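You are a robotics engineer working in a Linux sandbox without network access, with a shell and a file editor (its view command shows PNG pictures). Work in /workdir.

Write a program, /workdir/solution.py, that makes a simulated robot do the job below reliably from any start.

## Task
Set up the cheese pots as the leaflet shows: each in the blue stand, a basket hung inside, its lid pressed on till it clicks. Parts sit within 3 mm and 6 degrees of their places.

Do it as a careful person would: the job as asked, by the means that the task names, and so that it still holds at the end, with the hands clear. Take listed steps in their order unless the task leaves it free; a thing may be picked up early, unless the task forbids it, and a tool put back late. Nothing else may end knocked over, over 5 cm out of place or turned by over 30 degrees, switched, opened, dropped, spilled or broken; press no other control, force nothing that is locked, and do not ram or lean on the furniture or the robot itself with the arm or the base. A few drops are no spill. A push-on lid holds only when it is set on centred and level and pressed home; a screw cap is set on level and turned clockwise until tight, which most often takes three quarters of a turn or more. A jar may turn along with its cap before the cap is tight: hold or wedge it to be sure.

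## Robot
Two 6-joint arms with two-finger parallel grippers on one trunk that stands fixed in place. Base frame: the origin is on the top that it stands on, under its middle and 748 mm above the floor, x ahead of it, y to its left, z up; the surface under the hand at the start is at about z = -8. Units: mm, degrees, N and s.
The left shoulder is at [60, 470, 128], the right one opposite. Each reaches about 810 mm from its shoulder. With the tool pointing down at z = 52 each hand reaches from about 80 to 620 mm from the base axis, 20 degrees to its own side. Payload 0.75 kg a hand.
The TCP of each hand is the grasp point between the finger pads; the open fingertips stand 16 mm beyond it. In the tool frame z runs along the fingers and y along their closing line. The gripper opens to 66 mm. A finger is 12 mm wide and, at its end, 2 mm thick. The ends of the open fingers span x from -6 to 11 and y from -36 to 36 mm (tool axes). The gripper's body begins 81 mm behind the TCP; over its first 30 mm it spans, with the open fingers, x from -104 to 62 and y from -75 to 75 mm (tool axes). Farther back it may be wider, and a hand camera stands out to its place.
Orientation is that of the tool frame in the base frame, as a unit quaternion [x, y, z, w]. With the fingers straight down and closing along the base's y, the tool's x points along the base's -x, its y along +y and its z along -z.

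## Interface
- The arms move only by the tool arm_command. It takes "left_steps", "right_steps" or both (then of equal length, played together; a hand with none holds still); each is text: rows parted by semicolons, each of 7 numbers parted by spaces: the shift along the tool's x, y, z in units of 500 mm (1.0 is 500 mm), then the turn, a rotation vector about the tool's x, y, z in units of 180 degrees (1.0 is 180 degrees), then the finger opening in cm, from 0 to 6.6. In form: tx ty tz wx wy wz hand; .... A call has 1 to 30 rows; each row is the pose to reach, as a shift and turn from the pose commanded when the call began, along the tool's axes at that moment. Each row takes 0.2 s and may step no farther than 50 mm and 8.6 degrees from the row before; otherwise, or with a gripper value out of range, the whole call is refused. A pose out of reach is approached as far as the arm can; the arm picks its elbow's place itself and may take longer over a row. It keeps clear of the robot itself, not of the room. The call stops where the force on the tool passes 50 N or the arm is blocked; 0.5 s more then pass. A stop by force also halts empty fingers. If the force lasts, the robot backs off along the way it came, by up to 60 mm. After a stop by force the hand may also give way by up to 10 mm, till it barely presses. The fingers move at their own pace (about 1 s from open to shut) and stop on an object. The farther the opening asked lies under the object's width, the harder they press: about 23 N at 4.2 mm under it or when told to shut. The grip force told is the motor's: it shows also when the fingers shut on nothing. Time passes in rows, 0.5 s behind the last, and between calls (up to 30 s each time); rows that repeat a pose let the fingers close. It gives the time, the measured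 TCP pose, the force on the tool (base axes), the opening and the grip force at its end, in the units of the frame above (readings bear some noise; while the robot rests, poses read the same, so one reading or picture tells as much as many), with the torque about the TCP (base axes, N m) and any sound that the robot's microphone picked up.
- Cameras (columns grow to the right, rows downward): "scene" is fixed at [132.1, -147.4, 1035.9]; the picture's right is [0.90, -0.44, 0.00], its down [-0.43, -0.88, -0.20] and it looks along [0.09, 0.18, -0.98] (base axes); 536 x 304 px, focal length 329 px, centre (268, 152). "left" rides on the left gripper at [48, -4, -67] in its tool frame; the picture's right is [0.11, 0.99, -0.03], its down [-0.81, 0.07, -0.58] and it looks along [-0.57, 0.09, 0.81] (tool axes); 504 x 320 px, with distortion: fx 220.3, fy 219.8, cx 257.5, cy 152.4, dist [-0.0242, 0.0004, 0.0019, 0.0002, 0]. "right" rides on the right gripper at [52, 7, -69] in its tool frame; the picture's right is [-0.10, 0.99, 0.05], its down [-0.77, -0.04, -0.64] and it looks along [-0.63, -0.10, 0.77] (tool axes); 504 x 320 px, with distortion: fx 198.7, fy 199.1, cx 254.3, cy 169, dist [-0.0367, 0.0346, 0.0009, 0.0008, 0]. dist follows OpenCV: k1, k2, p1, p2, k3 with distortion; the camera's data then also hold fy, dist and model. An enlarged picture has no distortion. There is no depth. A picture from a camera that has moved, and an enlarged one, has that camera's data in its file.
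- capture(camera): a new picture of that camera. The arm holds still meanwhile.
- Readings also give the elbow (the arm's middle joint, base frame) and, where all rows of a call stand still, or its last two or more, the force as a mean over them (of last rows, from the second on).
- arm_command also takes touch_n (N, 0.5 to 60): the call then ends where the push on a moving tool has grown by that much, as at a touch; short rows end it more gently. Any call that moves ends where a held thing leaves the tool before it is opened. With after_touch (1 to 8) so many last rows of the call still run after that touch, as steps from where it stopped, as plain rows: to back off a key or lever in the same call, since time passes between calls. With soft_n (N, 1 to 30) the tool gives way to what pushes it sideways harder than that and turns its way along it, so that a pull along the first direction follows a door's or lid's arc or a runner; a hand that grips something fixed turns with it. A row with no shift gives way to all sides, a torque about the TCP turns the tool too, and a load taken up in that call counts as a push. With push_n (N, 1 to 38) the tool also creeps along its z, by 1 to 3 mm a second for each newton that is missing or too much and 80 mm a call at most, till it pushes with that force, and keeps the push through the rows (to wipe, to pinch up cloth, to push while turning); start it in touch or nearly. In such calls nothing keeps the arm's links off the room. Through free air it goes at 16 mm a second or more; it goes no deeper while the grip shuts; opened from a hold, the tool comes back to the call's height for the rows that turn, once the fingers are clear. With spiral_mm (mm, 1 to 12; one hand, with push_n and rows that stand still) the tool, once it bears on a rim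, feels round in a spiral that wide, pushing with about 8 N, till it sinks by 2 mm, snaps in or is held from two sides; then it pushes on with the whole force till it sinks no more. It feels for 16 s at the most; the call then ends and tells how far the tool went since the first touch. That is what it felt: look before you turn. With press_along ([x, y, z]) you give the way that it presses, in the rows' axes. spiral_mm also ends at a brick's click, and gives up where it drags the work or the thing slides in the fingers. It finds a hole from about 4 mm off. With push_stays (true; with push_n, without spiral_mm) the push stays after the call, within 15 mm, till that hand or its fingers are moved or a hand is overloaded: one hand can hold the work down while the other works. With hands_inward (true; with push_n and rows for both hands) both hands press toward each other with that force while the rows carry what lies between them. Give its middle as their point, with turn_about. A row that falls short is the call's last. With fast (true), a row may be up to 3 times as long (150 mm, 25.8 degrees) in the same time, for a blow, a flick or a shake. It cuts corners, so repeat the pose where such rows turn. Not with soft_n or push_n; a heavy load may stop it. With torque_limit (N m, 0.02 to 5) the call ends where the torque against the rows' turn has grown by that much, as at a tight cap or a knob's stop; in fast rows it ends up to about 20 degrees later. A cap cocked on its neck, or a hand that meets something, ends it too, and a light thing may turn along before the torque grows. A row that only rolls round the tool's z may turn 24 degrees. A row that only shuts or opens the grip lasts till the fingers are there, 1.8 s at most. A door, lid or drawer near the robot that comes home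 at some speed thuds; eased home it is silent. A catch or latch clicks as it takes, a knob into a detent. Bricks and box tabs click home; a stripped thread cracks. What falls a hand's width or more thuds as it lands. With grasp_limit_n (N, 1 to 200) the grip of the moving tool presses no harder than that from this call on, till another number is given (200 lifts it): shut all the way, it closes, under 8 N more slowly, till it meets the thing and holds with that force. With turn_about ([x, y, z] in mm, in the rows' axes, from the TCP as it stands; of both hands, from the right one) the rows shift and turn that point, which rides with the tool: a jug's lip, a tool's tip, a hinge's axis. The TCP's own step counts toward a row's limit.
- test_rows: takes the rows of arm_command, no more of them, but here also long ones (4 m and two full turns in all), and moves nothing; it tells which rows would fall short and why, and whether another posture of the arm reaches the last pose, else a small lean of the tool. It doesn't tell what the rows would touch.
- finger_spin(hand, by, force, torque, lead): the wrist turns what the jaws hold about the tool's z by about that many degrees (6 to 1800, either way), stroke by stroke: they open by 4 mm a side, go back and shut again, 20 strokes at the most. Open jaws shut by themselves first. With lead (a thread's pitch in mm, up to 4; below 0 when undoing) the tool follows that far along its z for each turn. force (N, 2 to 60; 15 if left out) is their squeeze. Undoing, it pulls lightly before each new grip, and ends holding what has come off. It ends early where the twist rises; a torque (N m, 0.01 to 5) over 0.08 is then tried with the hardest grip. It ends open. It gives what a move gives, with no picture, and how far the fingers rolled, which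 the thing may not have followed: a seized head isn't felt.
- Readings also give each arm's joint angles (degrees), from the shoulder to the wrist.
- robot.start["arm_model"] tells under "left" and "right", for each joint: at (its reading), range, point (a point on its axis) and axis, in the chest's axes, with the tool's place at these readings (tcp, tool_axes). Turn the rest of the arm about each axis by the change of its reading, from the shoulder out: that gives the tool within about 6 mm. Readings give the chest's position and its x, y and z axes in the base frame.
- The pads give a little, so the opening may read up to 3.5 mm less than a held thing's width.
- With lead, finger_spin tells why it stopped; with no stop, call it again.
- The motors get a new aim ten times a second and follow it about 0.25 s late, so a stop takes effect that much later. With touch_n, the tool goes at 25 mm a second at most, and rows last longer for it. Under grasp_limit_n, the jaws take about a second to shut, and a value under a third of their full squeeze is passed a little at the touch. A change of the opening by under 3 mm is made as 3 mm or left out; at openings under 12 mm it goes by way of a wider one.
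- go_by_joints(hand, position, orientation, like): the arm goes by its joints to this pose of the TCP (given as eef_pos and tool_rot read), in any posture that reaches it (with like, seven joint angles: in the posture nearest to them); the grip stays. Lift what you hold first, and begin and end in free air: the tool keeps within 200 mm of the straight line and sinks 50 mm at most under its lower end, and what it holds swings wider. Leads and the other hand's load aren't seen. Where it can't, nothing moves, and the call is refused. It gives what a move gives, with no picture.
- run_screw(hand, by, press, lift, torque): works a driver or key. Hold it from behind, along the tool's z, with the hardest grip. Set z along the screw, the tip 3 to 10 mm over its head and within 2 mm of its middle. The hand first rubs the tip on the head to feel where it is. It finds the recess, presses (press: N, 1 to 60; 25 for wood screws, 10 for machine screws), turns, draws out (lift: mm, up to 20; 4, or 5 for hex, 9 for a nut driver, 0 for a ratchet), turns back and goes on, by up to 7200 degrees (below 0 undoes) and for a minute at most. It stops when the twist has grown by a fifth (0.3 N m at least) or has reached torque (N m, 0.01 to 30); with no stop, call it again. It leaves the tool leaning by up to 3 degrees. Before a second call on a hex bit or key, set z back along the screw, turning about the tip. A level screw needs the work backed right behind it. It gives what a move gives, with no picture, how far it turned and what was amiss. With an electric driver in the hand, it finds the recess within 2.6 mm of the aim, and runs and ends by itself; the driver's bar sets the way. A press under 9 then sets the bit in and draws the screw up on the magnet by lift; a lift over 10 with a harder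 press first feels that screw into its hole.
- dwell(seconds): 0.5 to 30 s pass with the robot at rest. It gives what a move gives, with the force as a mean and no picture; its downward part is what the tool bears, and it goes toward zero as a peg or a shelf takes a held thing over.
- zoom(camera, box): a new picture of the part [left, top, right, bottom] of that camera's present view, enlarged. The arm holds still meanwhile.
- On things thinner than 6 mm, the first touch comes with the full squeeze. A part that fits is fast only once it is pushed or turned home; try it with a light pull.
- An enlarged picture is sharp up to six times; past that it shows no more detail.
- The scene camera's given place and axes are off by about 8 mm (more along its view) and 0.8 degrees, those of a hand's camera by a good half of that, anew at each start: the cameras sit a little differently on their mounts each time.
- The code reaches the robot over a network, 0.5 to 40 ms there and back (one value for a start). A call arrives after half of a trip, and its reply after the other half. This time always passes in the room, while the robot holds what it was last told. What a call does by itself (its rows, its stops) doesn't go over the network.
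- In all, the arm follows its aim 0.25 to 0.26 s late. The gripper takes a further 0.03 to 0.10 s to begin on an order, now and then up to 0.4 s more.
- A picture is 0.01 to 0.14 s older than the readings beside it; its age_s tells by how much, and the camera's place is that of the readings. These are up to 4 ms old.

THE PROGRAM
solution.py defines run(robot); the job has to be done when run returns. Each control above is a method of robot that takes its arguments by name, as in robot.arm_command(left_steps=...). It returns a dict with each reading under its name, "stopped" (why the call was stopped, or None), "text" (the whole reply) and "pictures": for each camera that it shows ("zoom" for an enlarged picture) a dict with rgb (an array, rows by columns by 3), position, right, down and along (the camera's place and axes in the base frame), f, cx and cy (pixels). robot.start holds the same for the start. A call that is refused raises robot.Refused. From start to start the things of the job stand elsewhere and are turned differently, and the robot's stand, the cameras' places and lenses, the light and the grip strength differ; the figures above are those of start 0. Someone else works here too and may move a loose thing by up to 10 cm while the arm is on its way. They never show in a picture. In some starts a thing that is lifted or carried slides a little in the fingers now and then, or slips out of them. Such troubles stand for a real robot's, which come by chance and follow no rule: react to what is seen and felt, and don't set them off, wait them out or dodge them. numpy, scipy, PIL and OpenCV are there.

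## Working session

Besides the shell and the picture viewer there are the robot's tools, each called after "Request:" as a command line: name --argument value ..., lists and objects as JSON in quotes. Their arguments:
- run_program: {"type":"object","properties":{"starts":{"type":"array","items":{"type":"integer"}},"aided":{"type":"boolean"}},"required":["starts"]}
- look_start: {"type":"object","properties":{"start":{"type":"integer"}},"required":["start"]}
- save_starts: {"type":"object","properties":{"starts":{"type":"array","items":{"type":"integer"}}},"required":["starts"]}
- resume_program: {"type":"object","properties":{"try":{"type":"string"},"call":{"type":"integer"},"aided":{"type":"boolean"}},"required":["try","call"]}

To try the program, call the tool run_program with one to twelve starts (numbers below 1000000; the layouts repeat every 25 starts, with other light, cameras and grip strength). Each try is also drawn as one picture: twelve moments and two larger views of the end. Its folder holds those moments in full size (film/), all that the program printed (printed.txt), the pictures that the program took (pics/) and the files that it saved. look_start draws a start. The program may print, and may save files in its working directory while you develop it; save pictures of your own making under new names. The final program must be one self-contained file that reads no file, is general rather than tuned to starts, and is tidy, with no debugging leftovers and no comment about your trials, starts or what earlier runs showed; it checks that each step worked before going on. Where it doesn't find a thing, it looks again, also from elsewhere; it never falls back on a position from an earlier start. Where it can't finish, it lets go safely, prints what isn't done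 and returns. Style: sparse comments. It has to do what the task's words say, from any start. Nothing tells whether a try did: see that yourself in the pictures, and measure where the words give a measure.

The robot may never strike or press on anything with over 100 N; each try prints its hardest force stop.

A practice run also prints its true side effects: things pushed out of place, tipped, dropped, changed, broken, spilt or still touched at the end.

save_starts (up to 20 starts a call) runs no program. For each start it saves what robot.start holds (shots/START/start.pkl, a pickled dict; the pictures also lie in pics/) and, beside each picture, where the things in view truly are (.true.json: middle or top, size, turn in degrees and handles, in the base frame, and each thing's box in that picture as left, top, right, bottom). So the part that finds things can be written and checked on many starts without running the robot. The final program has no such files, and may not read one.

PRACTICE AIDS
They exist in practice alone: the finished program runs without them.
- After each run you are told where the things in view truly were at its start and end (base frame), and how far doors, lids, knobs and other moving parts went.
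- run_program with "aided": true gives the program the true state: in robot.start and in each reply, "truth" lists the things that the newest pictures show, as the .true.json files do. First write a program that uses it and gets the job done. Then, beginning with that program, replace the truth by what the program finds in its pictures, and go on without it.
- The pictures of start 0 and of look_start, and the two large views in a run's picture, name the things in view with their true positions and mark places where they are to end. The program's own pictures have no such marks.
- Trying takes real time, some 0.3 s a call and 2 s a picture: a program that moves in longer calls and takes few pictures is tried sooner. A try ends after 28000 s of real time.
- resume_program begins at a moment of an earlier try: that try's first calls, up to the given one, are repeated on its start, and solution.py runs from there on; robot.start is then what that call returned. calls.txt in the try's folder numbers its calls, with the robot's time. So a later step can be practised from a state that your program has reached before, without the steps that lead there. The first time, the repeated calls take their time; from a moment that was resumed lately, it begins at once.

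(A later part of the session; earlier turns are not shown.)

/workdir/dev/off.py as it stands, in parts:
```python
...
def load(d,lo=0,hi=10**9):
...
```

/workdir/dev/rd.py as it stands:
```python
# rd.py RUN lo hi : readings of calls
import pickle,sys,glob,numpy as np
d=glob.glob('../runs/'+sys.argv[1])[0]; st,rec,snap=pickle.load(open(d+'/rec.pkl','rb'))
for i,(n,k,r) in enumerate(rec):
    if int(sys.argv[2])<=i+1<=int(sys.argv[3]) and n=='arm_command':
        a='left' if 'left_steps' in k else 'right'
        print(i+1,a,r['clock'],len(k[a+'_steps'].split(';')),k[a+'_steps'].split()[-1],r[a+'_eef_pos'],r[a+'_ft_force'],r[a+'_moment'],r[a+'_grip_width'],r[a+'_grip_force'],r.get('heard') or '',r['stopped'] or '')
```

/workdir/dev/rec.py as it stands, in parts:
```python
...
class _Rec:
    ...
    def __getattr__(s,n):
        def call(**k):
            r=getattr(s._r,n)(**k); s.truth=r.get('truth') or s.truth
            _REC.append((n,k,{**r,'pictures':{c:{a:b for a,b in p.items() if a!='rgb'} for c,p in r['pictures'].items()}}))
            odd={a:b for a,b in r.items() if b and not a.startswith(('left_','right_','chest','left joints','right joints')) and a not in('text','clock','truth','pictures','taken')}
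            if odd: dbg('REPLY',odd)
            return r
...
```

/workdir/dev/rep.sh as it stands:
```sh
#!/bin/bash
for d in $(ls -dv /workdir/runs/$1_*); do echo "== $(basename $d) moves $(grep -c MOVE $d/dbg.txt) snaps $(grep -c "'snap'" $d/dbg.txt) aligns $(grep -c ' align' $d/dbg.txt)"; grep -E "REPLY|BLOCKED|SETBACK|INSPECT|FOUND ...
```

Request:
run_program --starts '[13,15,16,17,18,19,20,21,22,23,24,12]' --aided true

```text
start 13: the program ran to its end; ended at 558 s after 288 calls; force stops 0; side effects: none; picture: runs/021_start13/film.png
truly, at the start (base frame, mm): blue stoneware stand middle [221.0, 4.0, 11.0], turned -84.0 degrees; brown cheese pot middle [304.0, -286.0, 28.0], turned 108.0 degrees; white draining basket middle [372.0, -1.0, 22.0], turned 132.0 degrees; brown cheese pot middle [147.0, 254.0, 28.0], turned -134.0 degrees; white draining basket middle [162.0, 164.0, 22.0], turned 75.0 degrees; brown cheese pot middle [391.0, -148.0, 28.0], turned 109.0 degrees; white draining basket middle [86.0, -315.0, 22.0], turned -145.0 degrees; brown cheese pot middle [292.0, 198.0, 28.0], turned 121.0 degrees; white draining basket middle [51.0, -128.0, 22.0], turned -21.0 degrees; green lid middle [416.0, 119.0, 8.0], turned 18.0 degrees; green lid middle [351.0, 350.0, 8.0], turned -7.0 degrees; green lid middle [288.0, -403.0, 8.0], turned 177.0 degrees; green lid middle [298.0, -201.0, 8.0], turned 107.0 degrees; cheese pot leaflet middle [587.0, -5.0, 132.0], turned -86.0 degrees
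truly, at the end (base frame, mm): blue stoneware stand middle [221.0, 4.0, 11.0], turned -84.0 degrees; brown cheese pot middle [271.0, -35.0, 38.0], turned 132.0 degrees; brown cheese pot middle [172.0, 44.0, 38.0], turned -122.0 degrees; brown cheese pot middle [181.0, -45.0, 38.0], turned 139.0 degrees; brown cheese pot middle [261.0, 53.0, 38.0], turned 104.0 degrees; green lid middle [181.0, -45.0, 73.0], turned -15.0 degrees; green lid middle [261.0, 53.0, 73.0], turned -50.0 degrees; green lid middle [172.0, 44.0, 73.0], turned -120.0 degrees; green lid middle [271.0, -35.0, 73.0], turned 122.0 degrees; white whey tray middle [534.0, 472.0, 7.0], turned -86.0 degrees; draining rack middle [591.0, -500.0, 7.0], turned -90.0 degrees
Done: all pots are set up.

start 15: the program ran to its end; ended at 702 s after 374 calls; force stops 0; side effects: none; picture: runs/021_start15/film.png
truly, at the start (base frame, mm): blue stoneware stand middle [330.0, -29.0, 8.0], turned -104.0 degrees; brown cheese pot middle [467.0, 103.0, 25.0], turned 105.0 degrees; white draining basket middle [444.0, 227.0, 19.0], turned 76.0 degrees; brown cheese pot middle [274.0, -223.0, 25.0], turned 22.0 degrees; white draining basket middle [105.0, -113.0, 19.0], turned 22.0 degrees; brown cheese pot middle [304.0, 180.0, 25.0], turned -61.0 degrees; white draining basket middle [354.0, -254.0, 19.0], turned -161.0 degrees; brown cheese pot middle [233.0, 122.0, 25.0], turned -148.0 degrees; white draining basket middle [394.0, -439.0, 19.0], turned 67.0 degrees; green lid middle [264.0, 371.0, 5.0], turned -34.0 degrees; green lid middle [381.0, 385.0, 5.0], turned 91.0 degrees; green lid middle [501.0, -38.0, 5.0], turned 42.0 degrees; green lid middle [141.0, -332.0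, 5.0], turned -77.0 degrees; draining rack middle [625.0, -488.0, 5.0], turned -98.0 degrees; cheese pot leaflet middle [664.0, -33.0, 118.0], turned -91.0 degrees
truly, at the end (base frame, mm): blue stoneware stand middle [330.0, -29.0, 8.0], turned -104.0 degrees; brown cheese pot middle [297.0, 24.0, 35.0], turned 80.0 degrees; brown cheese pot middle [361.0, -82.0, 35.0], turned 25.0 degrees; brown cheese pot middle [382.0, 2.0, 35.0], turned -69.0 degrees; brown cheese pot middle [277.0, -61.0, 35.0], turned -151.0 degrees; green lid middle [277.0, -61.0, 69.0], turned -78.0 degrees; green lid middle [297.0, 24.0, 69.0], turned 40.0 degrees; green lid middle [382.0, 2.0, 69.0], turned 69.0 degrees; green lid middle [361.0, -82.0, 69.0], turned -86.0 degrees; white whey tray middle [593.0, 431.0, 5.0], turned -74.0 degrees; draining rack middle [625.0, -488.0, 5.0], turned -98.0 degrees
Setback: the pot is not where it was
Done: all pots are set up.

start 16: the program ran to its end; ended at 824 s after 465 calls; force stops 16, the hardest at 53 N; side effects: none; picture: runs/021_start16/film.png
truly, at the start (base frame, mm): blue stoneware stand middle [210.0, -67.0, 9.0], turned -100.0 degrees; brown cheese pot middle [327.0, 207.0, 26.0], turned 164.0 degrees; white draining basket middle [196.0, -289.0, 20.0], turned -79.0 degrees; brown cheese pot middle [35.0, 158.0, 26.0], turned -85.0 degrees; white draining basket middle [211.0, -426.0, 20.0], turned -16.0 degrees; brown cheese pot middle [236.0, 174.0, 26.0], turned -98.0 degrees; white draining basket middle [10.0, -114.0, 20.0], turned 98.0 degrees; brown cheese pot middle [166.0, 126.0, 26.0], turned -130.0 degrees; white draining basket middle [26.0, -298.0, 20.0], turned 60.0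 degrees; green lid middle [398.0, 15.0, 5.0], turned 97.0 degrees; green lid middle [400.0, -78.0, 5.0], turned 1.0 degrees; green lid middle [301.0, -275.0, 5.0], turned 79.0 degrees; green lid middle [332.0, -408.0, 5.0], turned 14.0 degrees; cheese pot leaflet middle [588.0, -83.0, 118.0], turned -94.0 degrees; draining rack middle [522.0, -516.0, 5.0], turned -100.0 degrees
truly, at the end (base frame, mm): blue stoneware stand middle [210.0, -67.0, 9.0], turned -100.0 degrees; brown cheese pot middle [159.0, -104.0, 36.0], turned 127.0 degrees; white draining basket middle [260.0, -31.0, 52.0], turned -74.0 degrees; brown cheese pot middle [173.0, -15.0, 36.0], turned -67.0 degrees; white draining basket middle [248.0, -121.0, 52.0], turned 33.0 degrees; brown cheese pot middle [261.0, -31.0, 36.0], turned -108.0 degrees; white draining basket middle [159.0, -105.0, 52.0], turned 19.0 degrees; brown cheese pot middle [247.0, -119.0, 36.0], turned -148.0 degrees; white draining basket middle [172.0, -15.0, 52.0], turned 31.0 degrees; green lid middle [398.0, 15.0, 5.0], turned 97.0 degrees; green lid middle [260.0, -31.0, 72.0], turned 30.0 degrees; green lid middle [301.0, -275.0, 5.0], turned 79.0 degrees; green lid middle [332.0, -408.0, 5.0], turned 14.0 degrees; draining rack middle [522.0, -516.0, 5.0], turned -100.0 degrees; white whey tray middle [532.0, 371.0, 5.0], turned -85.0 degrees
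fter the stop); the commanded pose is now the measured one
Setback: stopped in row 1 (right hand): the force on the tool passed its limit at 50 N (the readings are from after the stop); the commanded pose is now the measured one
Setback: stopped in row 3 (right hand): the force on the tool passed its limit at 53 N (the readings are from after the stop); the commanded pose is now the measured one
Setback: stopped in row 3 (right hand): the force on the tool passed its limit at 53 N (the readings are from after the stop); the commanded pose is now the measured one
Setback: stopped in row 2 (right hand): the force on the tool passed its limit at 52 N (the readings are from after the stop); the commanded pose is now the measured one
Setback: stopped in row 3 (right hand): the force on the tool passed its limit at 52 N (the readings are from after the stop); the commanded pose is now the measured one
Setback: stopped in row 2 (right hand): the force on the tool passed its limit at 51 N (the readings are from after the stop); the commanded pose is now the measured one
Setback: stopped in row 2 (right hand): the force on the tool passed its limit at 51 N (the readings are from after the stop); the commanded pose is now the measured one
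Setback: stopped in row 3 (right hand): the force on the tool passed its limit at 52 N (the readings are from after the stop); the commanded pose is now the measured one
Setback: stopped in row 4 (right hand): the force on the tool passed its limit at 50 N (the readings are from after the stop); the commanded pose is now the measured one
Setback: stopped in row 4 (right hand): the force on the tool passed its limit at 51 N (the readings are from after the stop); the commanded pose is now the measured one
Setback: stopped in row 3 (right hand): the force on the tool passed its limit at 51 N (the readings are from after the stop); the commanded pose is now the measured one
Setback: stopped in row 4 (right hand): the force on the tool passed its limit at 50 N (the readings are from after the stop); the commanded pose is now the measured one
Setback: stopped in row 3 (right hand): the force on the tool passed its limit at 52 N (the readings are from after the stop); the commanded pose is now the measured one
Setback: stopped in row 3 (right hand): the force on the tool passed its limit at 50 N (the readings are from after the stop); the commanded pose is now the measured one
Not done: 3 lid(s) not in place, 4 lid(s) not heard to click

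start 17: the program ran to its end; ended at 571 s after 296 calls; force stops 0; side effects: none; picture: runs/021_start17/film.png
truly, at the start (base frame, mm): blue stoneware stand middle [181.0, -9.0, 5.0], turned 89.0 degrees; brown cheese pot middle [387.0, -180.0, 23.0], turned 63.0 degrees; white draining basket middle [467.0, 120.0, 16.0], turned 124.0 degrees; brown cheese pot middle [263.0, -241.0, 23.0], turned 103.0 degrees; white draining basket middle [188.0, 265.0, 16.0], turned 121.0 degrees; brown cheese pot middle [205.0, 160.0, 23.0], turned -175.0 degrees; white draining basket middle [445.0, -40.0, 16.0], turned 144.0 degrees; brown cheese pot middle [62.0, -177.0, 23.0], turned -65.0 degrees; white draining basket middle [324.0, 386.0, 16.0], turned 19.0 degrees; green lid middle [405.0, 249.0, 2.0], turned 143.0 degrees; green lid middle [418.0, 348.0, 2.0], turned 169.0 degrees; green lid middle [319.0, -308.0, 2.0], turned 7.0 degrees; green lid middle [466.0, -281.0, 2.0], turned -172.0 degrees; cheese pot leaflet middle [636.0, 3.0, 115.0], turned -94.0 degrees
truly, at the end (base frame, mm): blue stoneware stand middle [181.0, -9.0, 5.0], turned 89.0 degrees; brown cheese pot middle [136.0, -52.0, 33.0], turned 101.0 degrees; brown cheese pot middle [225.0, -54.0, 33.0], turned 130.0 degrees; brown cheese pot middle [138.0, 37.0, 33.0], turned -172.0 degrees; brown cheese pot middle [226.0, 33.0, 33.0], turned -82.0 degrees; green lid middle [225.0, -54.0, 67.0], turned 103.0 degrees; green lid middle [226.0, 33.0, 67.0], turned 118.0 degrees; green lid middle [138.0, 37.0, 67.0], turned 57.0 degrees; green lid middle [136.0, -52.0, 67.0], turned -117.0 degrees; draining rack middle [585.0, -490.0, 2.0], turned -93.0 degrees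; white whey tray middle [632.0, 469.0, 2.0], turned -93.0 degrees
Done: all pots are set up.

start 18: the program ran to its end; ended at 659 s after 354 calls; force stops 0; side effects: none; picture: runs/021_start18/film.png
truly, at the start (base frame, mm): blue stoneware stand middle [251.0, 104.0, 9.0], turned -55.0 degrees; brown cheese pot middle [259.0, 486.0, 26.0], turned -116.0 degrees; white draining basket middle [358.0, 303.0, 20.0], turned -94.0 degrees; brown cheese pot middle [379.0, -200.0, 26.0], turned -162.0 degrees; white draining basket middle [503.0, -75.0, 20.0], turned -94.0 degrees; brown cheese pot middle [368.0, 456.0, 26.0], turned -10.0 degrees; white draining basket middle [331.0, -110.0, 20.0], turned 51.0 degrees; brown cheese pot middle [225.0, -119.0, 26.0], turned -9.0 degrees; white draining basket middle [305.0, 542.0, 20.0], turned 158.0 degrees; green lid middle [446.0, 137.0, 6.0], turned -161.0 degrees; green lid middle [164.0, 346.0, 6.0], turned -123.0 degrees; green lid middle [456.0, 54.0, 6.0], turned 139.0 degrees; green lid middle [142.0, -193.0, 6.0], turned -61.0 degrees; cheese pot leaflet middle [618.0, 278.0, 121.0], turned -84.0 degrees; draining rack middle [621.0, -320.0, 7.0], turned -97.0 degrees
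truly, at the end (base frame, mm): blue stoneware stand middle [252.0, 102.0, 9.0], turned -55.0 degrees; brown cheese pot middle [262.0, 161.0, 35.0], turned -161.0 degrees; brown cheese pot middle [194.0, 113.0, 35.0], turned -125.0 degrees; brown cheese pot middle [310.0, 92.0, 35.0], turned -85.0 degrees; brown cheese pot middle [241.0, 43.0, 35.0], turned -6.0 degrees; green lid middle [310.0, 92.0, 68.0], turned -180.0 degrees; green lid middle [194.0, 113.0, 68.0], turned -148.0 degrees; green lid middle [262.0, 161.0, 68.0], turned 135.0 degrees; green lid middle [241.0, 43.0, 68.0], turned -65.0 degrees; white whey tray middle [539.0, 649.0, 6.0], turned -82.0 degrees; cheese pot leaflet middle [618.0, 278.0, 121.0], turned -84.0 degrees; draining rack middle [621.0, -320.0, 7.0], turned -97.0 degrees
Done: all pots are set up.

start 19: the program ran to its end; ended at 670 s after 364 calls; force stops 0; side effects: none; picture: runs/021_start19/film.png
truly, at the start (base frame, mm): blue stoneware stand middle [335.0, -62.0, 9.0], turned -99.0 degrees; brown cheese pot middle [341.0, 229.0, 27.0], turned -140.0 degrees; white draining basket middle [205.0, -433.0, 21.0], turned -53.0 degrees; white draining basket middle [121.0, -297.0, 21.0], turned 3.0 degrees; brown cheese pot middle [292.0, 125.0, 27.0], turned 134.0 degrees; white draining basket middle [487.0, -123.0, 21.0], turned 16.0 degrees; white draining basket middle [157.0, -166.0, 21.0], turned -64.0 degrees; green lid middle [419.0, 84.0, 5.0], turned -100.0 degrees; green lid middle [549.0, 190.0, 5.0], turned 78.0 degrees; green lid middle [355.0, -353.0, 5.0], turned 80.0 degrees; green lid middle [442.0, -416.0, 5.0], turned 18.0 degrees; cheese pot leaflet middle [645.0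, -83.0, 124.0], turned -89.0 degrees
truly, at the end (base frame, mm): blue stoneware stand middle [333.0, -59.0, 9.0], turned -100.0 degrees; brown cheese pot middle [279.0, -98.0, 38.0], turned -166.0 degrees; brown cheese pot middle [295.0, -4.0, 38.0], turned -174.0 degrees; brown cheese pot middle [388.0, -21.0, 38.0], turned 133.0 degrees; brown cheese pot middle [372.0, -113.0, 38.0], turned 16.0 degrees; green lid middle [295.0, -4.0, 75.0], turned -117.0 degrees; green lid middle [279.0, -98.0, 75.0], turned 36.0 degrees; green lid middle [388.0, -21.0, 75.0], turned 114.0 degrees; green lid middle [372.0, -113.0, 75.0], turned 59.0 degrees; white whey tray middle [603.0, 406.0, 5.0], turned -89.0 degrees; draining rack middle [638.0, -516.0, 4.0], turned -83.0 degrees
Done: all pots are set up.

start 20: the program ran to its end; ended at 607 s after 311 calls; force stops 0; side effects: none; picture: runs/021_start20/film.png
truly, at the start (base frame, mm): blue stoneware stand middle [100.0, -171.0, 6.0], turned -103.0 degrees; brown cheese pot middle [240.0, -198.0, 23.0], turned 51.0 degrees; white draining basket middle [136.0, 107.0, 17.0], turned 87.0 degrees; brown cheese pot middle [104.0, 283.0, 23.0], turned -122.0 degrees; white draining basket middle [-104.0, -219.0, 17.0], turned 35.0 degrees; brown cheese pot middle [234.0, -294.0, 23.0], turned 56.0 degrees; white draining basket middle [115.0, -319.0, 17.0], turned -176.0 degrees; brown cheese pot middle [218.0, 217.0, 23.0], turned 134.0 degrees; white draining basket middle [-17.0, 115.0, 17.0], turned -101.0 degrees; green lid middle [240.0, 44.0, 3.0], turned -175.0 degrees; green lid middle [275.0, 153.0, 3.0], turned -87.0 degrees; green lid middle [203.0, -383.0, 3.0], turned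 -3.0 degrees; green lid middle [245.0, -470.0, 3.0], turned -15.0 degrees; draining rack middle [362.0, -581.0, 3.0], turned -125.0 degrees; white whey tray middle [474.0, 336.0, 4.0], turned -95.0 degrees; cheese pot leaflet middle [448.0, -129.0, 133.0], turned -94.0 degrees
truly, at the end (base frame, mm): blue stoneware stand middle [101.0, -167.0, 6.0], turned -103.0 degrees; brown cheese pot middle [49.0, -199.0, 33.0], turned 88.0 degrees; brown cheese pot middle [68.0, -115.0, 33.0], turned -179.0 degrees; brown cheese pot middle [133.0, -219.0, 33.0], turned 69.0 degrees; brown cheese pot middle [153.0, -134.0, 33.0], turned 108.0 degrees; green lid middle [49.0, -199.0, 66.0], turned -154.0 degrees; green lid middle [68.0, -115.0, 66.0], turned -161.0 degrees; green lid middle [133.0, -219.0, 66.0], turned 40.0 degrees; green lid middle [153.0, -134.0, 66.0], turned 60.0 degrees; draining rack middle [362.0, -581.0, 3.0], turned -125.0 degrees; white whey tray middle [474.0, 336.0, 4.0], turned -95.0 degrees; cheese pot leaflet middle [448.0, -129.0, 133.0], turned -94.0 degrees
Done: all pots are set up.

start 21: the program ran to its end; ended at 560 s after 295 calls; force stops 0; side effects: none; picture: runs/021_start21/film.png
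truly, at the start (base frame, mm): blue stoneware stand middle [241.0, 11.0, 6.0], turned -116.0 degrees; brown cheese pot middle [42.0, -222.0, 23.0], turned -80.0 degrees; white draining basket middle [432.0, 253.0, 17.0], turned -30.0 degrees; brown cheese pot middle [307.0, -218.0, 23.0], turned 128.0 degrees; white draining basket middle [218.0, -370.0, 17.0], turned -150.0 degrees; brown cheese pot middle [56.0, 107.0, 23.0], turned 3.0 degrees; white draining basket middle [411.0, -41.0, 17.0], turned 52.0 degrees; brown cheese pot middle [298.0, 251.0, 23.0], turned -84.0 degrees; white draining basket middle [102.0, 229.0, 17.0], turned 175.0 degrees; green lid middle [406.0, 84.0, 3.0], turned 55.0 degrees; green lid middle [216.0, 351.0, 3.0], turned 176.0 degrees; green lid middle [159.0, -193.0, 3.0], turned -75.0 degrees; green lid middle [374.0, -295.0, 3.0], turned -47.0 degrees; cheese pot leaflet middle [573.0, -88.0, 127.0], turned -86.0 degrees; draining rack middle [562.0, -508.0, 3.0], turned -90.0 degrees
truly, at the end (base frame, mm): blue stoneware stand middle [242.0, 11.0, 6.0], turned -116.0 degrees; brown cheese pot middle [300.0, 31.0, 33.0], turned -111.0 degrees; brown cheese pot middle [184.0, -9.0, 33.0], turned 157.0 degrees; brown cheese pot middle [262.0, -46.0, 33.0], turned 4.0 degrees; brown cheese pot middle [222.0, 68.0, 33.0], turned -110.0 degrees; green lid middle [184.0, -9.0, 66.0], turned 7.0 degrees; green lid middle [222.0, 68.0, 66.0], turned 146.0 degrees; green lid middle [300.0, 31.0, 66.0], turned -82.0 degrees; green lid middle [262.0, -46.0, 66.0], turned -11.0 degrees; draining rack middle [562.0, -508.0, 3.0], turned -90.0 degrees; white whey tray middle [557.0, 452.0, 3.0], turned -90.0 degrees
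Done: all pots are set up.

start 22: the program ran to its end; ended at 727 s after 377 calls; force stops 0; side effects: none; picture: runs/021_start22/film.png
truly, at the start (base frame, mm): blue stoneware stand middle [264.0, -138.0, 12.0], turned -90.0 degrees; brown cheese pot middle [630.0, 73.0, 29.0], turned 128.0 degrees; white draining basket middle [355.0, -482.0, 23.0], turned 60.0 degrees; brown cheese pot middle [305.0, 166.0, 29.0], turned 66.0 degrees; white draining basket middle [453.0, 57.0, 23.0], turned -143.0 degrees; brown cheese pot middle [291.0, -315.0, 29.0], turned 117.0 degrees; white draining basket middle [207.0, 254.0, 23.0], turned 79.0 degrees; brown cheese pot middle [454.0, -346.0, 29.0], turned 42.0 degrees; white draining basket middle [218.0, -438.0, 23.0], turned -116.0 degrees; green lid middle [196.0, 64.0, 8.0], turned 19.0 degrees; green lid middle [297.0, 76.0, 8.0], turned -81.0 degrees; green lid middle [455.0, -263.0, 8.0], turned 101.0 degrees; green lid middle [439.0, -108.0, 8.0], turned -72.0 degrees; cheese pot leaflet middle [639.0, -192.0, 133.0], turned -94.0 degrees; white whey tray middle [664.0, 333.0, 8.0], turned -94.0 degrees
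truly, at the end (base frame, mm): blue stoneware stand middle [266.0, -138.0, 12.0], turned -90.0 degrees; brown cheese pot middle [311.0, -93.0, 40.0], turned 54.0 degrees; white draining basket middle [312.0, -183.0, 56.0], turned 111.0 degrees; brown cheese pot middle [220.0, -93.0, 40.0], turned 46.0 degrees; white draining basket middle [311.0, -92.0, 56.0], turned -159.0 degrees; brown cheese pot middle [221.0, -184.0, 40.0], turned 144.0 degrees; white draining basket middle [220.0, -93.0, 56.0], turned 63.0 degrees; brown cheese pot middle [312.0, -183.0, 40.0], turned 73.0 degrees; white draining basket middle [222.0, -184.0, 56.0], turned -67.0 degrees; green lid middle [221.0, -184.0, 75.0], turned 4.0 degrees; green lid middle [312.0, -183.0, 75.0], turned -97.0 degrees; green lid middle [220.0, -93.0, 75.0], turned 143.0 degrees; green lid middle [311.0, -93.0, 75.0], turned -61.0 degrees; draining rack middle [573.0, -598.0, 7.0], turned -102.0 degrees
Done: all pots are set up.

start 23: the program ran to its end; ended at 682 s after 363 calls; force stops 0; side effects: none; picture: runs/021_start23/film.png
truly, at the start (base frame, mm): blue stoneware stand middle [342.0, -117.0, 5.0], turned -88.0 degrees; brown cheese pot middle [364.0, 215.0, 22.0], turned 79.0 degrees; white draining basket middle [83.0, -259.0, 16.0], turned -158.0 degrees; brown cheese pot middle [116.0, -90.0, 22.0], turned -164.0 degrees; white draining basket middle [156.0, -164.0, 16.0], turned -4.0 degrees; brown cheese pot middle [254.0, 192.0, 22.0], turned -4.0 degrees; white draining basket middle [439.0, -300.0, 16.0], turned -54.0 degrees; brown cheese pot middle [379.0, -447.0, 22.0], turned -61.0 degrees; white draining basket middle [340.0, 284.0, 16.0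], turned -63.0 degrees; green lid middle [510.0, -14.0, 1.0], turned -75.0 degrees; green lid middle [426.0, 116.0, 1.0], turned 29.0 degrees; green lid middle [503.0, -126.0, 1.0], turned 68.0 degrees; green lid middle [326.0, -262.0, 1.0], turned -165.0 degrees; cheese pot leaflet middle [672.0, -6.0, 119.0], turned -85.0 degrees
truly, at the end (base frame, mm): blue stoneware stand middle [342.0, -118.0, 5.0], turned -88.0 degrees; brown cheese pot middle [386.0, -71.0, 33.0], turned 59.0 degrees; brown cheese pot middle [298.0, -166.0, 33.0], turned 163.0 degrees; brown cheese pot middle [295.0, -75.0, 33.0], turned -12.0 degrees; brown cheese pot middle [389.0, -163.0, 33.0], turned -32.0 degrees; green lid middle [389.0, -163.0, 68.0], turned -79.0 degrees; green lid middle [295.0, -75.0, 68.0], turned 7.0 degrees; green lid middle [298.0, -166.0, 68.0], turned 82.0 degrees; green lid middle [386.0, -71.0, 68.0], turned -174.0 degrees; white whey tray middle [606.0, 393.0, 1.0], turned -90.0 degrees; draining rack middle [657.0, -553.0, 0.0], turned -78.0 degrees
Setback: the pot is not where it was
Setback: the pot is not where it was
Done: all pots are set up.

start 24: the program ran to its end; ended at 666 s after 363 calls; force stops 0; side effects: none; picture: runs/021_start24/film.png
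truly, at the start (base frame, mm): blue stoneware stand middle [360.0, -14.0, 8.0], turned 83.0 degrees; brown cheese pot middle [461.0, 212.0, 25.0], turned -52.0 degrees; white draining basket middle [232.0, 220.0, 19.0], turned -8.0 degrees; brown cheese pot middle [238.0, 379.0, 25.0], turned 175.0 degrees; white draining basket middle [286.0, -250.0, 19.0], turned -96.0 degrees; brown cheese pot middle [321.0, 192.0, 25.0], turned 80.0 degrees; white draining basket middle [366.0, -188.0, 19.0], turned -91.0 degrees; brown cheese pot middle [197.0, -260.0, 25.0], turned -83.0 degrees; white draining basket middle [231.0, -376.0, 19.0], turned -85.0 degrees; green lid middle [445.0, 285.0, 5.0], turned -29.0 degrees; green lid middle [369.0, 260.0, 5.0], turned 45.0 degrees; green lid middle [462.0, -201.0, 5.0], turned -103.0 degrees; green lid middle [433.0, -374.0, 5.0], turned -76.0 degrees; cheese pot leaflet middle [625.0, -101.0, 135.0], turned -88.0 degrees
truly, at the end (base frame, mm): blue stoneware stand middle [361.0, -12.0, 8.0], turned 84.0 degrees; brown cheese pot middle [313.0, -52.0, 35.0], turned -81.0 degrees; brown cheese pot middle [321.0, 35.0, 35.0], turned 143.0 degrees; brown cheese pot middle [408.0, 26.0, 35.0], turned 70.0 degrees; brown cheese pot middle [399.0, -61.0, 35.0], turned -88.0 degrees; green lid middle [408.0, 26.0, 68.0], turned -62.0 degrees; green lid middle [321.0, 35.0, 68.0], turned 19.0 degrees; green lid middle [399.0, -61.0, 68.0], turned -88.0 degrees; green lid middle [313.0, -52.0, 68.0], turned -32.0 degrees; white whey tray middle [640.0, 452.0, 6.0], turned -89.0 degrees; draining rack middle [651.0, -531.0, 4.0], turned -83.0 degrees
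Setback: the pot is not where it was
Done: all pots are set up.

start 12: the program ran to its end; ended at 653 s after 353 calls; force stops 0; side effects: none; picture: runs/021_start12/film.png
truly, at the start (base frame, mm): blue stoneware stand middle [325.0, -8.0, 5.0], turned -65.0 degrees; white draining basket middle [115.0, -232.0, 15.0], turned 84.0 degrees; brown cheese pot middle [86.0, 174.0, 21.0], turned -13.0 degrees; white draining basket middle [506.0, -3.0, 15.0], turned 0.0 degrees; brown cheese pot middle [283.0, -332.0, 21.0], turned -152.0 degrees; white draining basket middle [222.0, -240.0, 15.0], turned 157.0 degrees; brown cheese pot middle [192.0, 270.0, 21.0], turned -35.0 degrees; white draining basket middle [345.0, -310.0, 15.0], turned -121.0 degrees; green lid middle [411.0, 114.0, 2.0], turned -71.0 degrees; green lid middle [175.0, 143.0, 2.0], turned -47.0 degrees; green lid middle [451.0, -170.0, 2.0], turned 18.0 degrees; green lid middle [505.0, -294.0, 2.0], turned 87.0 degrees; cheese pot leaflet middle [638.0, 68.0, 118.0], turned -87.0 degrees
truly, at the end (base frame, mm): blue stoneware stand middle [326.0, -8.0, 5.0], turned -65.0 degrees; brown cheese pot middle [305.0, -63.0, 30.0], turned 143.0 degrees; brown cheese pot middle [271.0, 12.0, 30.0], turned -13.0 degrees; brown cheese pot middle [380.0, -29.0, 30.0], turned -129.0 degrees; brown cheese pot middle [345.0, 47.0, 30.0], turned -40.0 degrees; green lid middle [271.0, 12.0, 62.0], turned -130.0 degrees; green lid middle [345.0, 47.0, 62.0], turned -32.0 degrees; green lid middle [305.0, -63.0, 62.0], turned 40.0 degrees; green lid middle [380.0, -29.0, 62.0], turned 118.0 degrees; white whey tray middle [535.0, 458.0, 2.0], turned -86.0 degrees
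Setback: the lid is not where it was
Done: all pots are set up.
```

```bash
cd /workdir/dev; ./rep.sh 021 170
```

```text
== 021_start12 moves 13 snaps 4 aligns 35
[205] SETBACK the lid is not where it was
[206] INSPECT lid [ 549.04 -208.16 9.97]
[212] FOUND lid [ 548.56 -208.43 9.97] [0. 0. 1.] true ([549.0, -211.0, 2.0], 0)
== 021_start13 moves 12 snaps 4 aligns 31
== 021_start15 moves 13 snaps 4 aligns 36
[48] INSPECT lid [ 140.06 -332.26 10.45]
[55] FOUND lid [ 140.05 -333.97 10.45] [0. 0. 1.] true ([141.0, -332.0, 5.0], 0)
[78] SETBACK the pot is not where it was
[81] INSPECT pot [450. 153.46 30.14]
[87] FOUND pot [449.95 154.03 30.16] [0. 0. 1.] true ([451.0, 157.0, 25.0], 0)
== 021_start16 moves 9 snaps 1 aligns 43
[238] SETBACK stopped in row 2 (right hand): the force on the tool passed its limit at 52 N (the readings are from after the stop); the commanded pose is now the measured
[239] REPLY {'stops so far': '1, the hardest at 52 N'}
[240] REPLY {'stops so far': '1, the hardest at 52 N'}
[241] REPLY {'stops so far': '1, the hardest at 52 N'}
[242] REPLY {'stops so far': '1, the hardest at 52 N'}
[244] REPLY {'stops so far': '1, the hardest at 52 N'}
[245] REPLY {'stops so far': '1, the hardest at 52 N'}
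[247] REPLY {'stops so far': '1, the hardest at 52 N'}
[248] REPLY {'stops so far': '1, the hardest at 52 N'}
[249] REPLY {'stops so far': '1, the hardest at 52 N'}
[250] REPLY {'stops so far': '1, the hardest at 52 N'}
[251] REPLY {'stops so far': '1, the hardest at 52 N'}
[252] REPLY {'stops so far': '1, the hardest at 52 N'}
[253] SETBACK stopped in row 2 (right hand): the force on the tool passed its limit at 51 N (the readings are from after the stop); the commanded pose is now the measured
[254] REPLY {'stops so far': '2, the hardest at 52 N'}
[255] REPLY {'stops so far': '2, the hardest at 52 N'}
[256] REPLY {'stops so far': '2, the hardest at 52 N'}
[257] REPLY {'stops so far': '2, the hardest at 52 N'}
[259] REPLY {'stops so far': '2, the hardest at 52 N'}
[260] REPLY {'stops so far': '2, the hardest at 52 N'}
[262] REPLY {'stops so far': '2, the hardest at 52 N'}
[263] REPLY {'stops so far': '2, the hardest at 52 N'}
[264] REPLY {'stops so far': '2, the hardest at 52 N'}
[265] REPLY {'stops so far': '2, the hardest at 52 N'}
[266] REPLY {'stops so far': '2, the hardest at 52 N'}
[267] REPLY {'stops so far': '2, the hardest at 52 N'}
[268] SETBACK stopped in row 1 (right hand): the force on the tool passed its limit at 50 N (the readings are from after the stop); the commanded pose is now the measured
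[269] REPLY {'stops so far': '3, the hardest at 52 N'}
[270] REPLY {'stops so far': '3, the hardest at 52 N'}
[271] REPLY {'stops so far': '3, the hardest at 52 N'}
[272] REPLY {'stops so far': '3, the hardest at 52 N'}
[274] REPLY {'stops so far': '3, the hardest at 52 N'}
[275] REPLY {'stops so far': '3, the hardest at 52 N'}
[277] REPLY {'stops so far': '3, the hardest at 52 N'}
[278] REPLY {'stops so far': '3, the hardest at 52 N'}
[279] REPLY {'stops so far': '3, the hardest at 52 N'}
[280] REPLY {'stops so far': '3, the hardest at 52 N'}
[281] REPLY {'stops so far': '3, the hardest at 52 N'}
[282] REPLY {'stops so far': '3, the hardest at 52 N'}
[283] SETBACK stopped in row 3 (right hand): the force on the tool passed its limit at 53 N (the readings are from after the stop); the commanded pose is now the measured
[284] REPLY {'stops so far': '4, the hardest at 53 N'}
[285] REPLY {'stops so far': '4, the hardest at 53 N'}
[286] REPLY {'stops so far': '4, the hardest at 53 N'}
[287] REPLY {'stops so far': '4, the hardest at 53 N'}
[289] REPLY {'stops so far': '4, the hardest at 53 N'}
[290] REPLY {'stops so far': '4, the hardest at 53 N'}
[292] REPLY {'stops so far': '4, the hardest at 53 N'}
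[293] REPLY {'stops so far': '4, the hardest at 53 N'}
[294] REPLY {'stops so far': '4, the hardest at 53 N'}
[295] REPLY {'stops so far': '4, the hardest at 53 N'}
[296] REPLY {'stops so far': '4, the hardest at 53 N'}
[297] REPLY {'stops so far': '4, the hardest at 53 N'}
[298] SETBACK stopped in row 3 (right hand): the force on the tool passed its limit at 53 N (the readings are from after the stop); the commanded pose is now the measured
[299] REPLY {'stops so far': '5, the hardest at 53 N'}
[300] REPLY {'stops so far': '5, the hardest at 53 N'}
[301] REPLY {'stops so far': '5, the hardest at 53 N'}
[302] REPLY {'stops so far': '5, the hardest at 53 N'}
[304] REPLY {'stops so far': '5, the hardest at 53 N'}
[305] REPLY {'stops so far': '5, the hardest at 53 N'}
[307] REPLY {'stops so far': '5, the hardest at 53 N'}
[308] REPLY {'stops so far': '5, the hardest at 53 N'}
[309] REPLY {'stops so far': '5, the hardest at 53 N'}
[310] REPLY {'stops so far': '5, the hardest at 53 N'}
[311] REPLY {'stops so far': '5, the hardest at 53 N'}
[312] REPLY {'stops so far': '5, the hardest at 53 N'}
[313] SETBACK stopped in row 2 (right hand): the force on the tool passed its limit at 52 N (the readings are from after the stop); the commanded pose is now the measured
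[314] REPLY {'stops so far': '6, the hardest at 53 N'}
[315] REPLY {'stops so far': '6, the hardest at 53 N'}
[316] REPLY {'stops so far': '6, the hardest at 53 N'}
[317] REPLY {'stops so far': '6, the hardest at 53 N'}
[319] REPLY {'stops so far': '6, the hardest at 53 N'}
[320] REPLY {'stops so far': '6, the hardest at 53 N'}
[322] REPLY {'stops so far': '6, the hardest at 53 N'}
[323] REPLY {'stops so far': '6, the hardest at 53 N'}
[324] REPLY {'stops so far': '6, the hardest at 53 N'}
[325] REPLY {'stops so far': '6, the hardest at 53 N'}
[326] REPLY {'stops so far': '6, the hardest at 53 N'}
[327] REPLY {'stops so far': '6, the hardest at 53 N'}
[328] SETBACK stopped in row 3 (right hand): the force on the tool passed its limit at 52 N (the readings are from after the stop); the commanded pose is now the measured
[329] REPLY {'stops so far': '7, the hardest at 53 N'}
[330] REPLY {'stops so far': '7, the hardest at 53 N'}
[331] REPLY {'stops so far': '7, the hardest at 53 N'}
[332] REPLY {'stops so far': '7, the hardest at 53 N'}
[334] REPLY {'stops so far': '7, the hardest at 53 N'}
[335] REPLY {'stops so far': '7, the hardest at 53 N'}
[337] REPLY {'stops so far': '7, the hardest at 53 N'}
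[338] REPLY {'stops so far': '7, the hardest at 53 N'}
[339] REPLY {'stops so far': '7, the hardest at 53 N'}
[340] REPLY {'stops so far': '7, the hardest at 53 N'}
[341] REPLY {'stops so far': '7, the hardest at 53 N'}
[342] SETBACK stopped in row 2 (right hand): the force on the tool passed its limit at 51 N (the readings are from after the stop); the commanded pose is now the measured
[343] REPLY {'stops so far': '8, the hardest at 53 N'}
[344] REPLY {'stops so far': '8, the hardest at 53 N'}
[345] REPLY {'stops so far': '8, the hardest at 53 N'}
[346] REPLY {'stops so far': '8, the hardest at 53 N'}
[348] REPLY {'stops so far': '8, the hardest at 53 N'}
[349] REPLY {'stops so far': '8, the hardest at 53 N'}
[351] REPLY {'stops so far': '8, the hardest at 53 N'}
[352] REPLY {'stops so far': '8, the hardest at 53 N'}
[353] REPLY {'stops so far': '8, the hardest at 53 N'}
[354] REPLY {'stops so far': '8, the hardest at 53 N'}
[355] REPLY {'stops so far': '8, the hardest at 53 N'}
[356] REPLY {'stops so far': '8, the hardest at 53 N'}
[357] SETBACK stopped in row 2 (right hand): the force on the tool passed its limit at 51 N (the readings are from after the stop); the commanded pose is now the measured
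[358] REPLY {'stops so far': '9, the hardest at 53 N'}
[359] REPLY {'stops so far': '9, the hardest at 53 N'}
[360] REPLY {'stops so far': '9, the hardest at 53 N'}
[361] REPLY {'stops so far': '9, the hardest at 53 N'}
[363] REPLY {'stops so far': '9, the hardest at 53 N'}
[364] REPLY {'stops so far': '9, the hardest at 53 N'}
[366] REPLY {'stops so far': '9, the hardest at 53 N'}
[367] REPLY {'stops so far': '9, the hardest at 53 N'}
[368] REPLY {'stops so far': '9, the hardest at 53 N'}
[369] REPLY {'stops so far': '9, the hardest at 53 N'}
[370] REPLY {'stops so far': '9, the hardest at 53 N'}
[371] REPLY {'stops so far': '9, the hardest at 53 N'}
[372] SETBACK stopped in row 3 (right hand): the force on the tool passed its limit at 52 N (the readings are from after the stop); the commanded pose is now the measured
[373] REPLY {'stops so far': '10, the hardest at 53 N'}
[374] REPLY {'stops so far': '10, the hardest at 53 N'}
[375] REPLY {'stops so far': '10, the hardest at 53 N'}
[376] REPLY {'stops so far': '10, the hardest at 53 N'}
[378] REPLY {'stops so far': '10, the hardest at 53 N'}
[379] REPLY {'stops so far': '10, the hardest at 53 N'}
[381] REPLY {'stops so far': '10, the hardest at 53 N'}
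[383] REPLY {'stops so far': '10, the hardest at 53 N'}
[384] REPLY {'stops so far': '10, the hardest at 53 N'}
[385] REPLY {'stops so far': '10, the hardest at 53 N'}
[386] REPLY {'stops so far': '10, the hardest at 53 N'}
[387] REPLY {'stops so far': '10, the hardest at 53 N'}
[388] SETBACK stopped in row 4 (right hand): the force on the tool passed its limit at 50 N (the readings are from after the stop); the commanded pose is now the measured
[389] REPLY {'stops so far': '11, the hardest at 53 N'}
[390] REPLY {'stops so far': '11, the hardest at 53 N'}
[391] REPLY {'stops so far': '11, the hardest at 53 N'}
[392] REPLY {'stops so far': '11, the hardest at 53 N'}
[394] REPLY {'stops so far': '11, the hardest at 53 N'}
[395] REPLY {'stops so far': '11, the hardest at 53 N'}
[397] REPLY {'stops so far': '11, the hardest at 53 N'}
[398] REPLY {'stops so far': '11, the hardest at 53 N'}
[399] REPLY {'stops so far': '11, the hardest at 53 N'}
[400] REPLY {'stops so far': '11, the hardest at 53 N'}
[401] REPLY {'stops so far': '11, the hardest at 53 N'}
[402] REPLY {'stops so far': '11, the hardest at 53 N'}
[403] SETBACK stopped in row 4 (right hand): the force on the tool passed its limit at 51 N (the readings are from after the stop); the commanded pose is now the measured
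[404] REPLY {'stops so far': '12, the hardest at 53 N'}
[405] REPLY {'stops so far': '12, the hardest at 53 N'}
[406] REPLY {'stops so far': '12, the hardest at 53 N'}
[407] REPLY {'stops so far': '12, the hardest at 53 N'}
[409] REPLY {'stops so far': '12, the hardest at 53 N'}
[410] REPLY {'stops so far': '12, the hardest at 53 N'}
[412] REPLY {'stops so far': '12, the hardest at 53 N'}
[413] REPLY {'stops so far': '12, the hardest at 53 N'}
[414] REPLY {'stops so far': '12, the hardest at 53 N'}
[415] REPLY {'stops so far': '12, the hardest at 53 N'}
[416] REPLY {'stops so far': '12, the hardest at 53 N'}
[417] SETBACK stopped in row 3 (right hand): the force on the tool passed its limit at 51 N (the readings are from after the stop); the commanded pose is now the measured
[418] REPLY {'stops so far': '13, the hardest at 53 N'}
[419] REPLY {'stops so far': '13, the hardest at 53 N'}
[420] REPLY {'stops so far': '13, the hardest at 53 N'}
[421] REPLY {'stops so far': '13, the hardest at 53 N'}
[423] REPLY {'stops so far': '13, the hardest at 53 N'}
[424] REPLY {'stops so far': '13, the hardest at 53 N'}
[426] REPLY {'stops so far': '13, the hardest at 53 N'}
[427] REPLY {'stops so far': '13, the hardest at 53 N'}
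[428] REPLY {'stops so far': '13, the hardest at 53 N'}
[429] REPLY {'stops so far': '13, the hardest at 53 N'}
[430] SETBACK stopped in row 4 (right hand): the force on the tool passed its limit at 50 N (the readings are from after the stop); the commanded pose is now the measured
[431] REPLY {'stops so far': '14, the hardest at 53 N'}
[432] REPLY {'stops so far': '14, the hardest at 53 N'}
[433] REPLY {'stops so far': '14, the hardest at 53 N'}
[434] REPLY {'stops so far': '14, the hardest at 53 N'}
[436] REPLY {'stops so far': '14, the hardest at 53 N'}
[437] REPLY {'stops so far': '14, the hardest at 53 N'}
[439] REPLY {'stops so far': '14, the hardest at 53 N'}
[440] REPLY {'stops so far': '14, the hardest at 53 N'}
[441] REPLY {'stops so far': '14, the hardest at 53 N'}
[442] REPLY {'stops so far': '14, the hardest at 53 N'}
[443] REPLY {'stops so far': '14, the hardest at 53 N'}
[444] REPLY {'stops so far': '14, the hardest at 53 N'}
[445] SETBACK stopped in row 3 (right hand): the force on the tool passed its limit at 52 N (the readings are from after the stop); the commanded pose is now the measured
[446] REPLY {'stops so far': '15, the hardest at 53 N'}
[447] REPLY {'stops so far': '15, the hardest at 53 N'}
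[448] REPLY {'stops so far': '15, the hardest at 53 N'}
[449] REPLY {'stops so far': '15, the hardest at 53 N'}
[451] REPLY {'stops so far': '15, the hardest at 53 N'}
[452] REPLY {'stops so far': '15, the hardest at 53 N'}
[454] REPLY {'stops so far': '15, the hardest at 53 N'}
[456] REPLY {'stops so far': '15, the hardest at 53 N'}
[457] REPLY {'stops so far': '15, the hardest at 53 N'}
[458] REPLY {'stops so far': '15, the hardest at 53 N'}
[459] REPLY {'stops so far': '15, the hardest at 53 N'}
[460] REPLY {'stops so far': '15, the hardest at 53 N'}
[461] SETBACK stopped in row 3 (right hand): the force on the tool passed its limit at 50 N (the readings are from after the stop); the commanded pose is now the measured
[462] REPLY {'stops so far': '16, the hardest at 53 N'}
[463] REPLY {'stops so far': '16, the hardest at 53 N'}
[464] REPLY {'stops so far': '16, the hardest at 53 N'}
[465] REPLY {'stops so far': '16, the hardest at 53 N'}
[465] END ['3 lid(s) not in place', '4 lid(s) not heard to click']
== 021_start17 moves 12 snaps 4 aligns 34
== 021_start18 moves 12 snaps 4 aligns 40
== 021_start19 moves 12 snaps 4 aligns 44
== 021_start20 moves 12 snaps 4 aligns 31
[41] INSPECT lid [ 239.02 -468.91 10.52]
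[47] FOUND lid [ 240.5 -468.97 10.52] [0. 0. 1.] true ([245.0, -470.0, 3.0], 0)
[115] path gap -15.84 27
[128] path gap -21.90 27
[137] path gap -28.00 27
[295] path gap 7.82 27
[307] path gap -22.51 27
== 021_start21 moves 12 snaps 4 aligns 30
== 021_start22 moves 13 snaps 4 aligns 34
[52] INSPECT pot [626.89 72.11 31.42]
[58] FOUND pot [626.58 72.93 31.43] [0. 0. 1.] true ([630.0, 73.0, 29.0], 0)
[118] MOVE pot 26.69 [625.13 74.77 0. ] None left 39.00 0.00
[118] SHUNT pot [625.13 74.77 31.47] [np.float64(5.477108691485623)] ('left', array([-34.96, 61.62, 40.71, 0. , 40.17, -0. ]), array([ 0.5 , -0.35, -0.79]))
[127] SETDOWN [110. 30. -1.02] [0. 0. 1.] [-75.58 20.67 113.52 -57.04 19.94 77.55]
== 021_start23 moves 13 snaps 4 aligns 39
[43] SETBACK the pot is not where it was
[44] INSPECT pot [ 430.53 -389.86 31.5 ]
[50] FOUND pot [ 442.03 -381.24 22.37] [-0.03 -0.03 -1. ] true ([445.0, -387.0, 22.0], 0)
[50] SHUNT pot [ 442.03 -381.24 22.37] [np.float64(46.4488406511705), np.float64(47.33588963009093)] ('right', array([ 2.43, 15.25, 127.21, 92.59, 20.28, -116.28]), array
[54] SETBACK the pot is not where it was
[57] INSPECT pot [ 439.93 -381.22 31.54]
[63] FOUND pot [ 440.49 -381.79 31.56] [0. 0. 1.] true ([445.0, -387.0, 22.0], 0)
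[137] BLOCKED [-0.46 -0.4 -2.09] [-2. 4. 9.9]
== 021_start24 moves 13 snaps 4 aligns 39
[88] SETBACK the pot is not where it was
[89] INSPECT pot [280.79 137.77 30.38]
[95] FOUND pot [280.88 136.75 30.39] [0. 0. 1.] true ([282.0, 134.0, 25.0], 0)
```

```bash
cd /workdir/dev
sed -i "s/'truth','pictures','taken'/'truth','pictures','taken','stops so far'/" rec.py; sed -i "s/REPLY \\\\{'stopped'\"/REPLY \\\\{'stop\"/; s/cut -c1-\${2:-150}; done/cut -c1-\${2:-150} | head -\${3:-14}; done/" rep.sh; cat rep.sh | tail -1 | cut -c300-; awk -F'[][]' '$2>=218 && $2<=240' ../runs/021_start16/dbg.txt | grep -v look | cut -c1-130; grep -n "snap" ../runs/021_start16/dbg.txt | cut -c1-60,300-420;  python3 rd.py 021_start16 220 239 | cut -c1-150
python3 - <<'E'
import pickle,glob,numpy as np
for d in sorted(glob.glob('/workdir/runs/02[01]_*')):
    st,rec,snap=pickle.load(open(d+'/rec.pkl','rb')); o=[]
    for i,(n,k,r) in enumerate(rec):
        if r.get('heard'):
            a='left' if 'left_steps' in k else 'right'; o.append('%s%.0f'%('H' if r[a+'_grip_width']>20 else 't',r[a+'_ft_force'][2]))
    print(d[-11:],o,end='; ')
E
```

```text
-7]\.)" $d/dbg.txt | grep -v -E "'heard': 'snap'}|REPLY \{'stop" | tr -s ' ' | cut -c1-${2:-150} | head -${3:-14}; done
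[219] align 0 [0.11 0.69 0.37] read [-0.6   0.3   0.41]
[220] entry [  0.32  -0.49 -10.88] [0.5 0.  2.2]
[221] in [1.98 0.17 0.96] [0.4 1.9 6. ]
[222] press 9 [-0.97 -0.11 -4.27] [ 4.59  0.47 11.9 ]
[225] REPLY {'heard': 'snap'}
[227] placed lid [-0.49 -0.23  0.83 -0.12  0.1   0.  ] 1.00
[227] path gap 38.64 1
[232] align 0 [ 0.34 -0.38  1.28] read [0.5  0.14 1.27]
[234] press 12 [-0.64  0.22 -0.02] [ 3.23  0.1  17.1 ]
[235] press 20 [-0.64  0.3  -0.01] [ 3.73  0.21 24.8 ]
[236] press 27 [-0.48  0.61  0.  ] [ 6.85  0.05 35.  ]
[237] press 34 [-0.52  0.71 -0.1 ] [ 9.09 -0.06 44.8 ]
[238] REPLY {'stopped': 'stopped in row 2 (right hand): the force on the tool passed its limit at 52 N (the readings are from afte
[238] SETBACK stopped in row 2 (right hand): the force on the tool passed its limit at 52 N (the readings are from after the stop)
[239] REPLY {'stops so far': '1, the hardest at 52 N'}
[240] REPLY {'stops so far': '1, the hardest at 52 N'}
201:[225] REPLY {'heard': 'snap'}
220 right 432.8 9 0.000000 [257.2, -24.8, 90.8] [0.5, 0.0, 2.2] [-0.03, -0.01, 0.07] 59.2 13.4  
221 right 434.4 5 0.000000 [257.9, -23.5, 84.5] [0.4, 1.9, 6.0] [-0.1, 0.05, 0.03] 59.0 13.4  
222 right 435.7 4 0.000000 [256.4, -26.0, 76.3] [1.4, 4.4, 11.9] [-0.04, -0.02, -0.03] 58.9 12.5  
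223 right 437.2 5 0.000000 [256.9, -25.2, 76.7] [0.0, 0.9, 4.7] [-0.05, -0.04, -0.05] 58.9 12.6  
224 right 438.4 3 0.000000 [256.8, -25.1, 76.7] [-0.1, 1.9, 1.3] [-0.06, 0.01, 0.0] 59.2 3.9  
225 right 439.5 3 6.600000 [256.6, -25.0, 76.7] [0.8, 1.1, 1.2] [-0.04, 0.01, 0.02] 66.1 0.0 snap 
226 right 442.2 11 6.600000 [257.4, -25.9, 135.3] [0.3, 0.4, -3.0] [0.05, -0.02, -0.02] 66.1 0.0  
228 right 444.4 6 6.600000 [258.1, -22.0, 131.8] [-1.5, -0.2, 1.2] [-0.07, -0.04, 0.0] 66.1 0.0  
230 right 448.5 3 0.000000 [258.3, -22.1, 128.3] [1.4, 3.3, 1.6] [-0.03, 0.02, 0.07] 0.0 5.4  
231 right 451.4 12 0.000000 [258.0, -21.2, 110.6] [-0.3, -1.8, 1.1] [0.03, -0.04, -0.05] 0.0 6.1  
233 right 453.5 6 0.000000 [258.4, -21.1, 100.1] [0.0, -0.2, 2.8] [-0.04, -0.02, -0.02] 0.0 5.6  
234 right 454.9 4 0.000000 [258.0, -21.6, 99.9] [1.2, 3.0, 17.1] [-0.05, -0.03, 0.07] 0.0 5.9  
235 right 456.2 4 0.000000 [257.9, -21.6, 99.9] [1.3, 3.5, 24.8] [-0.17, 0.04, -0.01] 0.0 5.7  
236 right 457.5 4 0.000000 [257.7, -21.3, 99.9] [2.7, 6.3, 35.0] [-0.29, 0.12, -0.03] 0.0 5.9  
237 right 458.9 4 0.000000 [257.6, -21.3, 99.8] [3.7, 8.3, 44.8] [-0.31, 0.11, -0.03] 0.0 6.1  
238 right 459.7 4 0.000000 [257.4, -21.3, 100.3] [-0.7, 0.5, 4.4] [-0.12, 0.01, 0.01] 0.0 0.0  stopped in row 2 (right hand): the force on the tool pa
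239 right 461.9 8 0.000000 [257.3, -22.1, 129.6] [-1.2, -0.1, -2.5] [0.08, 0.0, 0.0] 0.0 0.2  
/020_start5 ['H13', 't33', 't25', 't22']; /020_start8 ['H20', 'H18', 'H16', 'H17']; 021_start12 ['t23', 't24', 't32', 't28']; 021_start13 ['H16', 'H9', 'H17', 'H16']; 021_start15 ['t24', 't32', 't27', 't29']; 021_start16 ['H1']; 021_start17 ['H11', 'H15', 'H15', 'H10']; 021_start18 ['t25', 't26', 't29', 't25']; 021_start19 ['t24', 't27', 't30', 't28']; 021_start20 ['H18', 'H21', 'H21', 't17']; 021_start21 ['H16', 'H13', 'H18', 'H18']; 021_start22 ['t24', 't25', 't29', 't35']; 021_start23 ['t30', 't23', 't33', 'H16']; 021_start24 ['t31', 't35', 't24', 't27']; 
```

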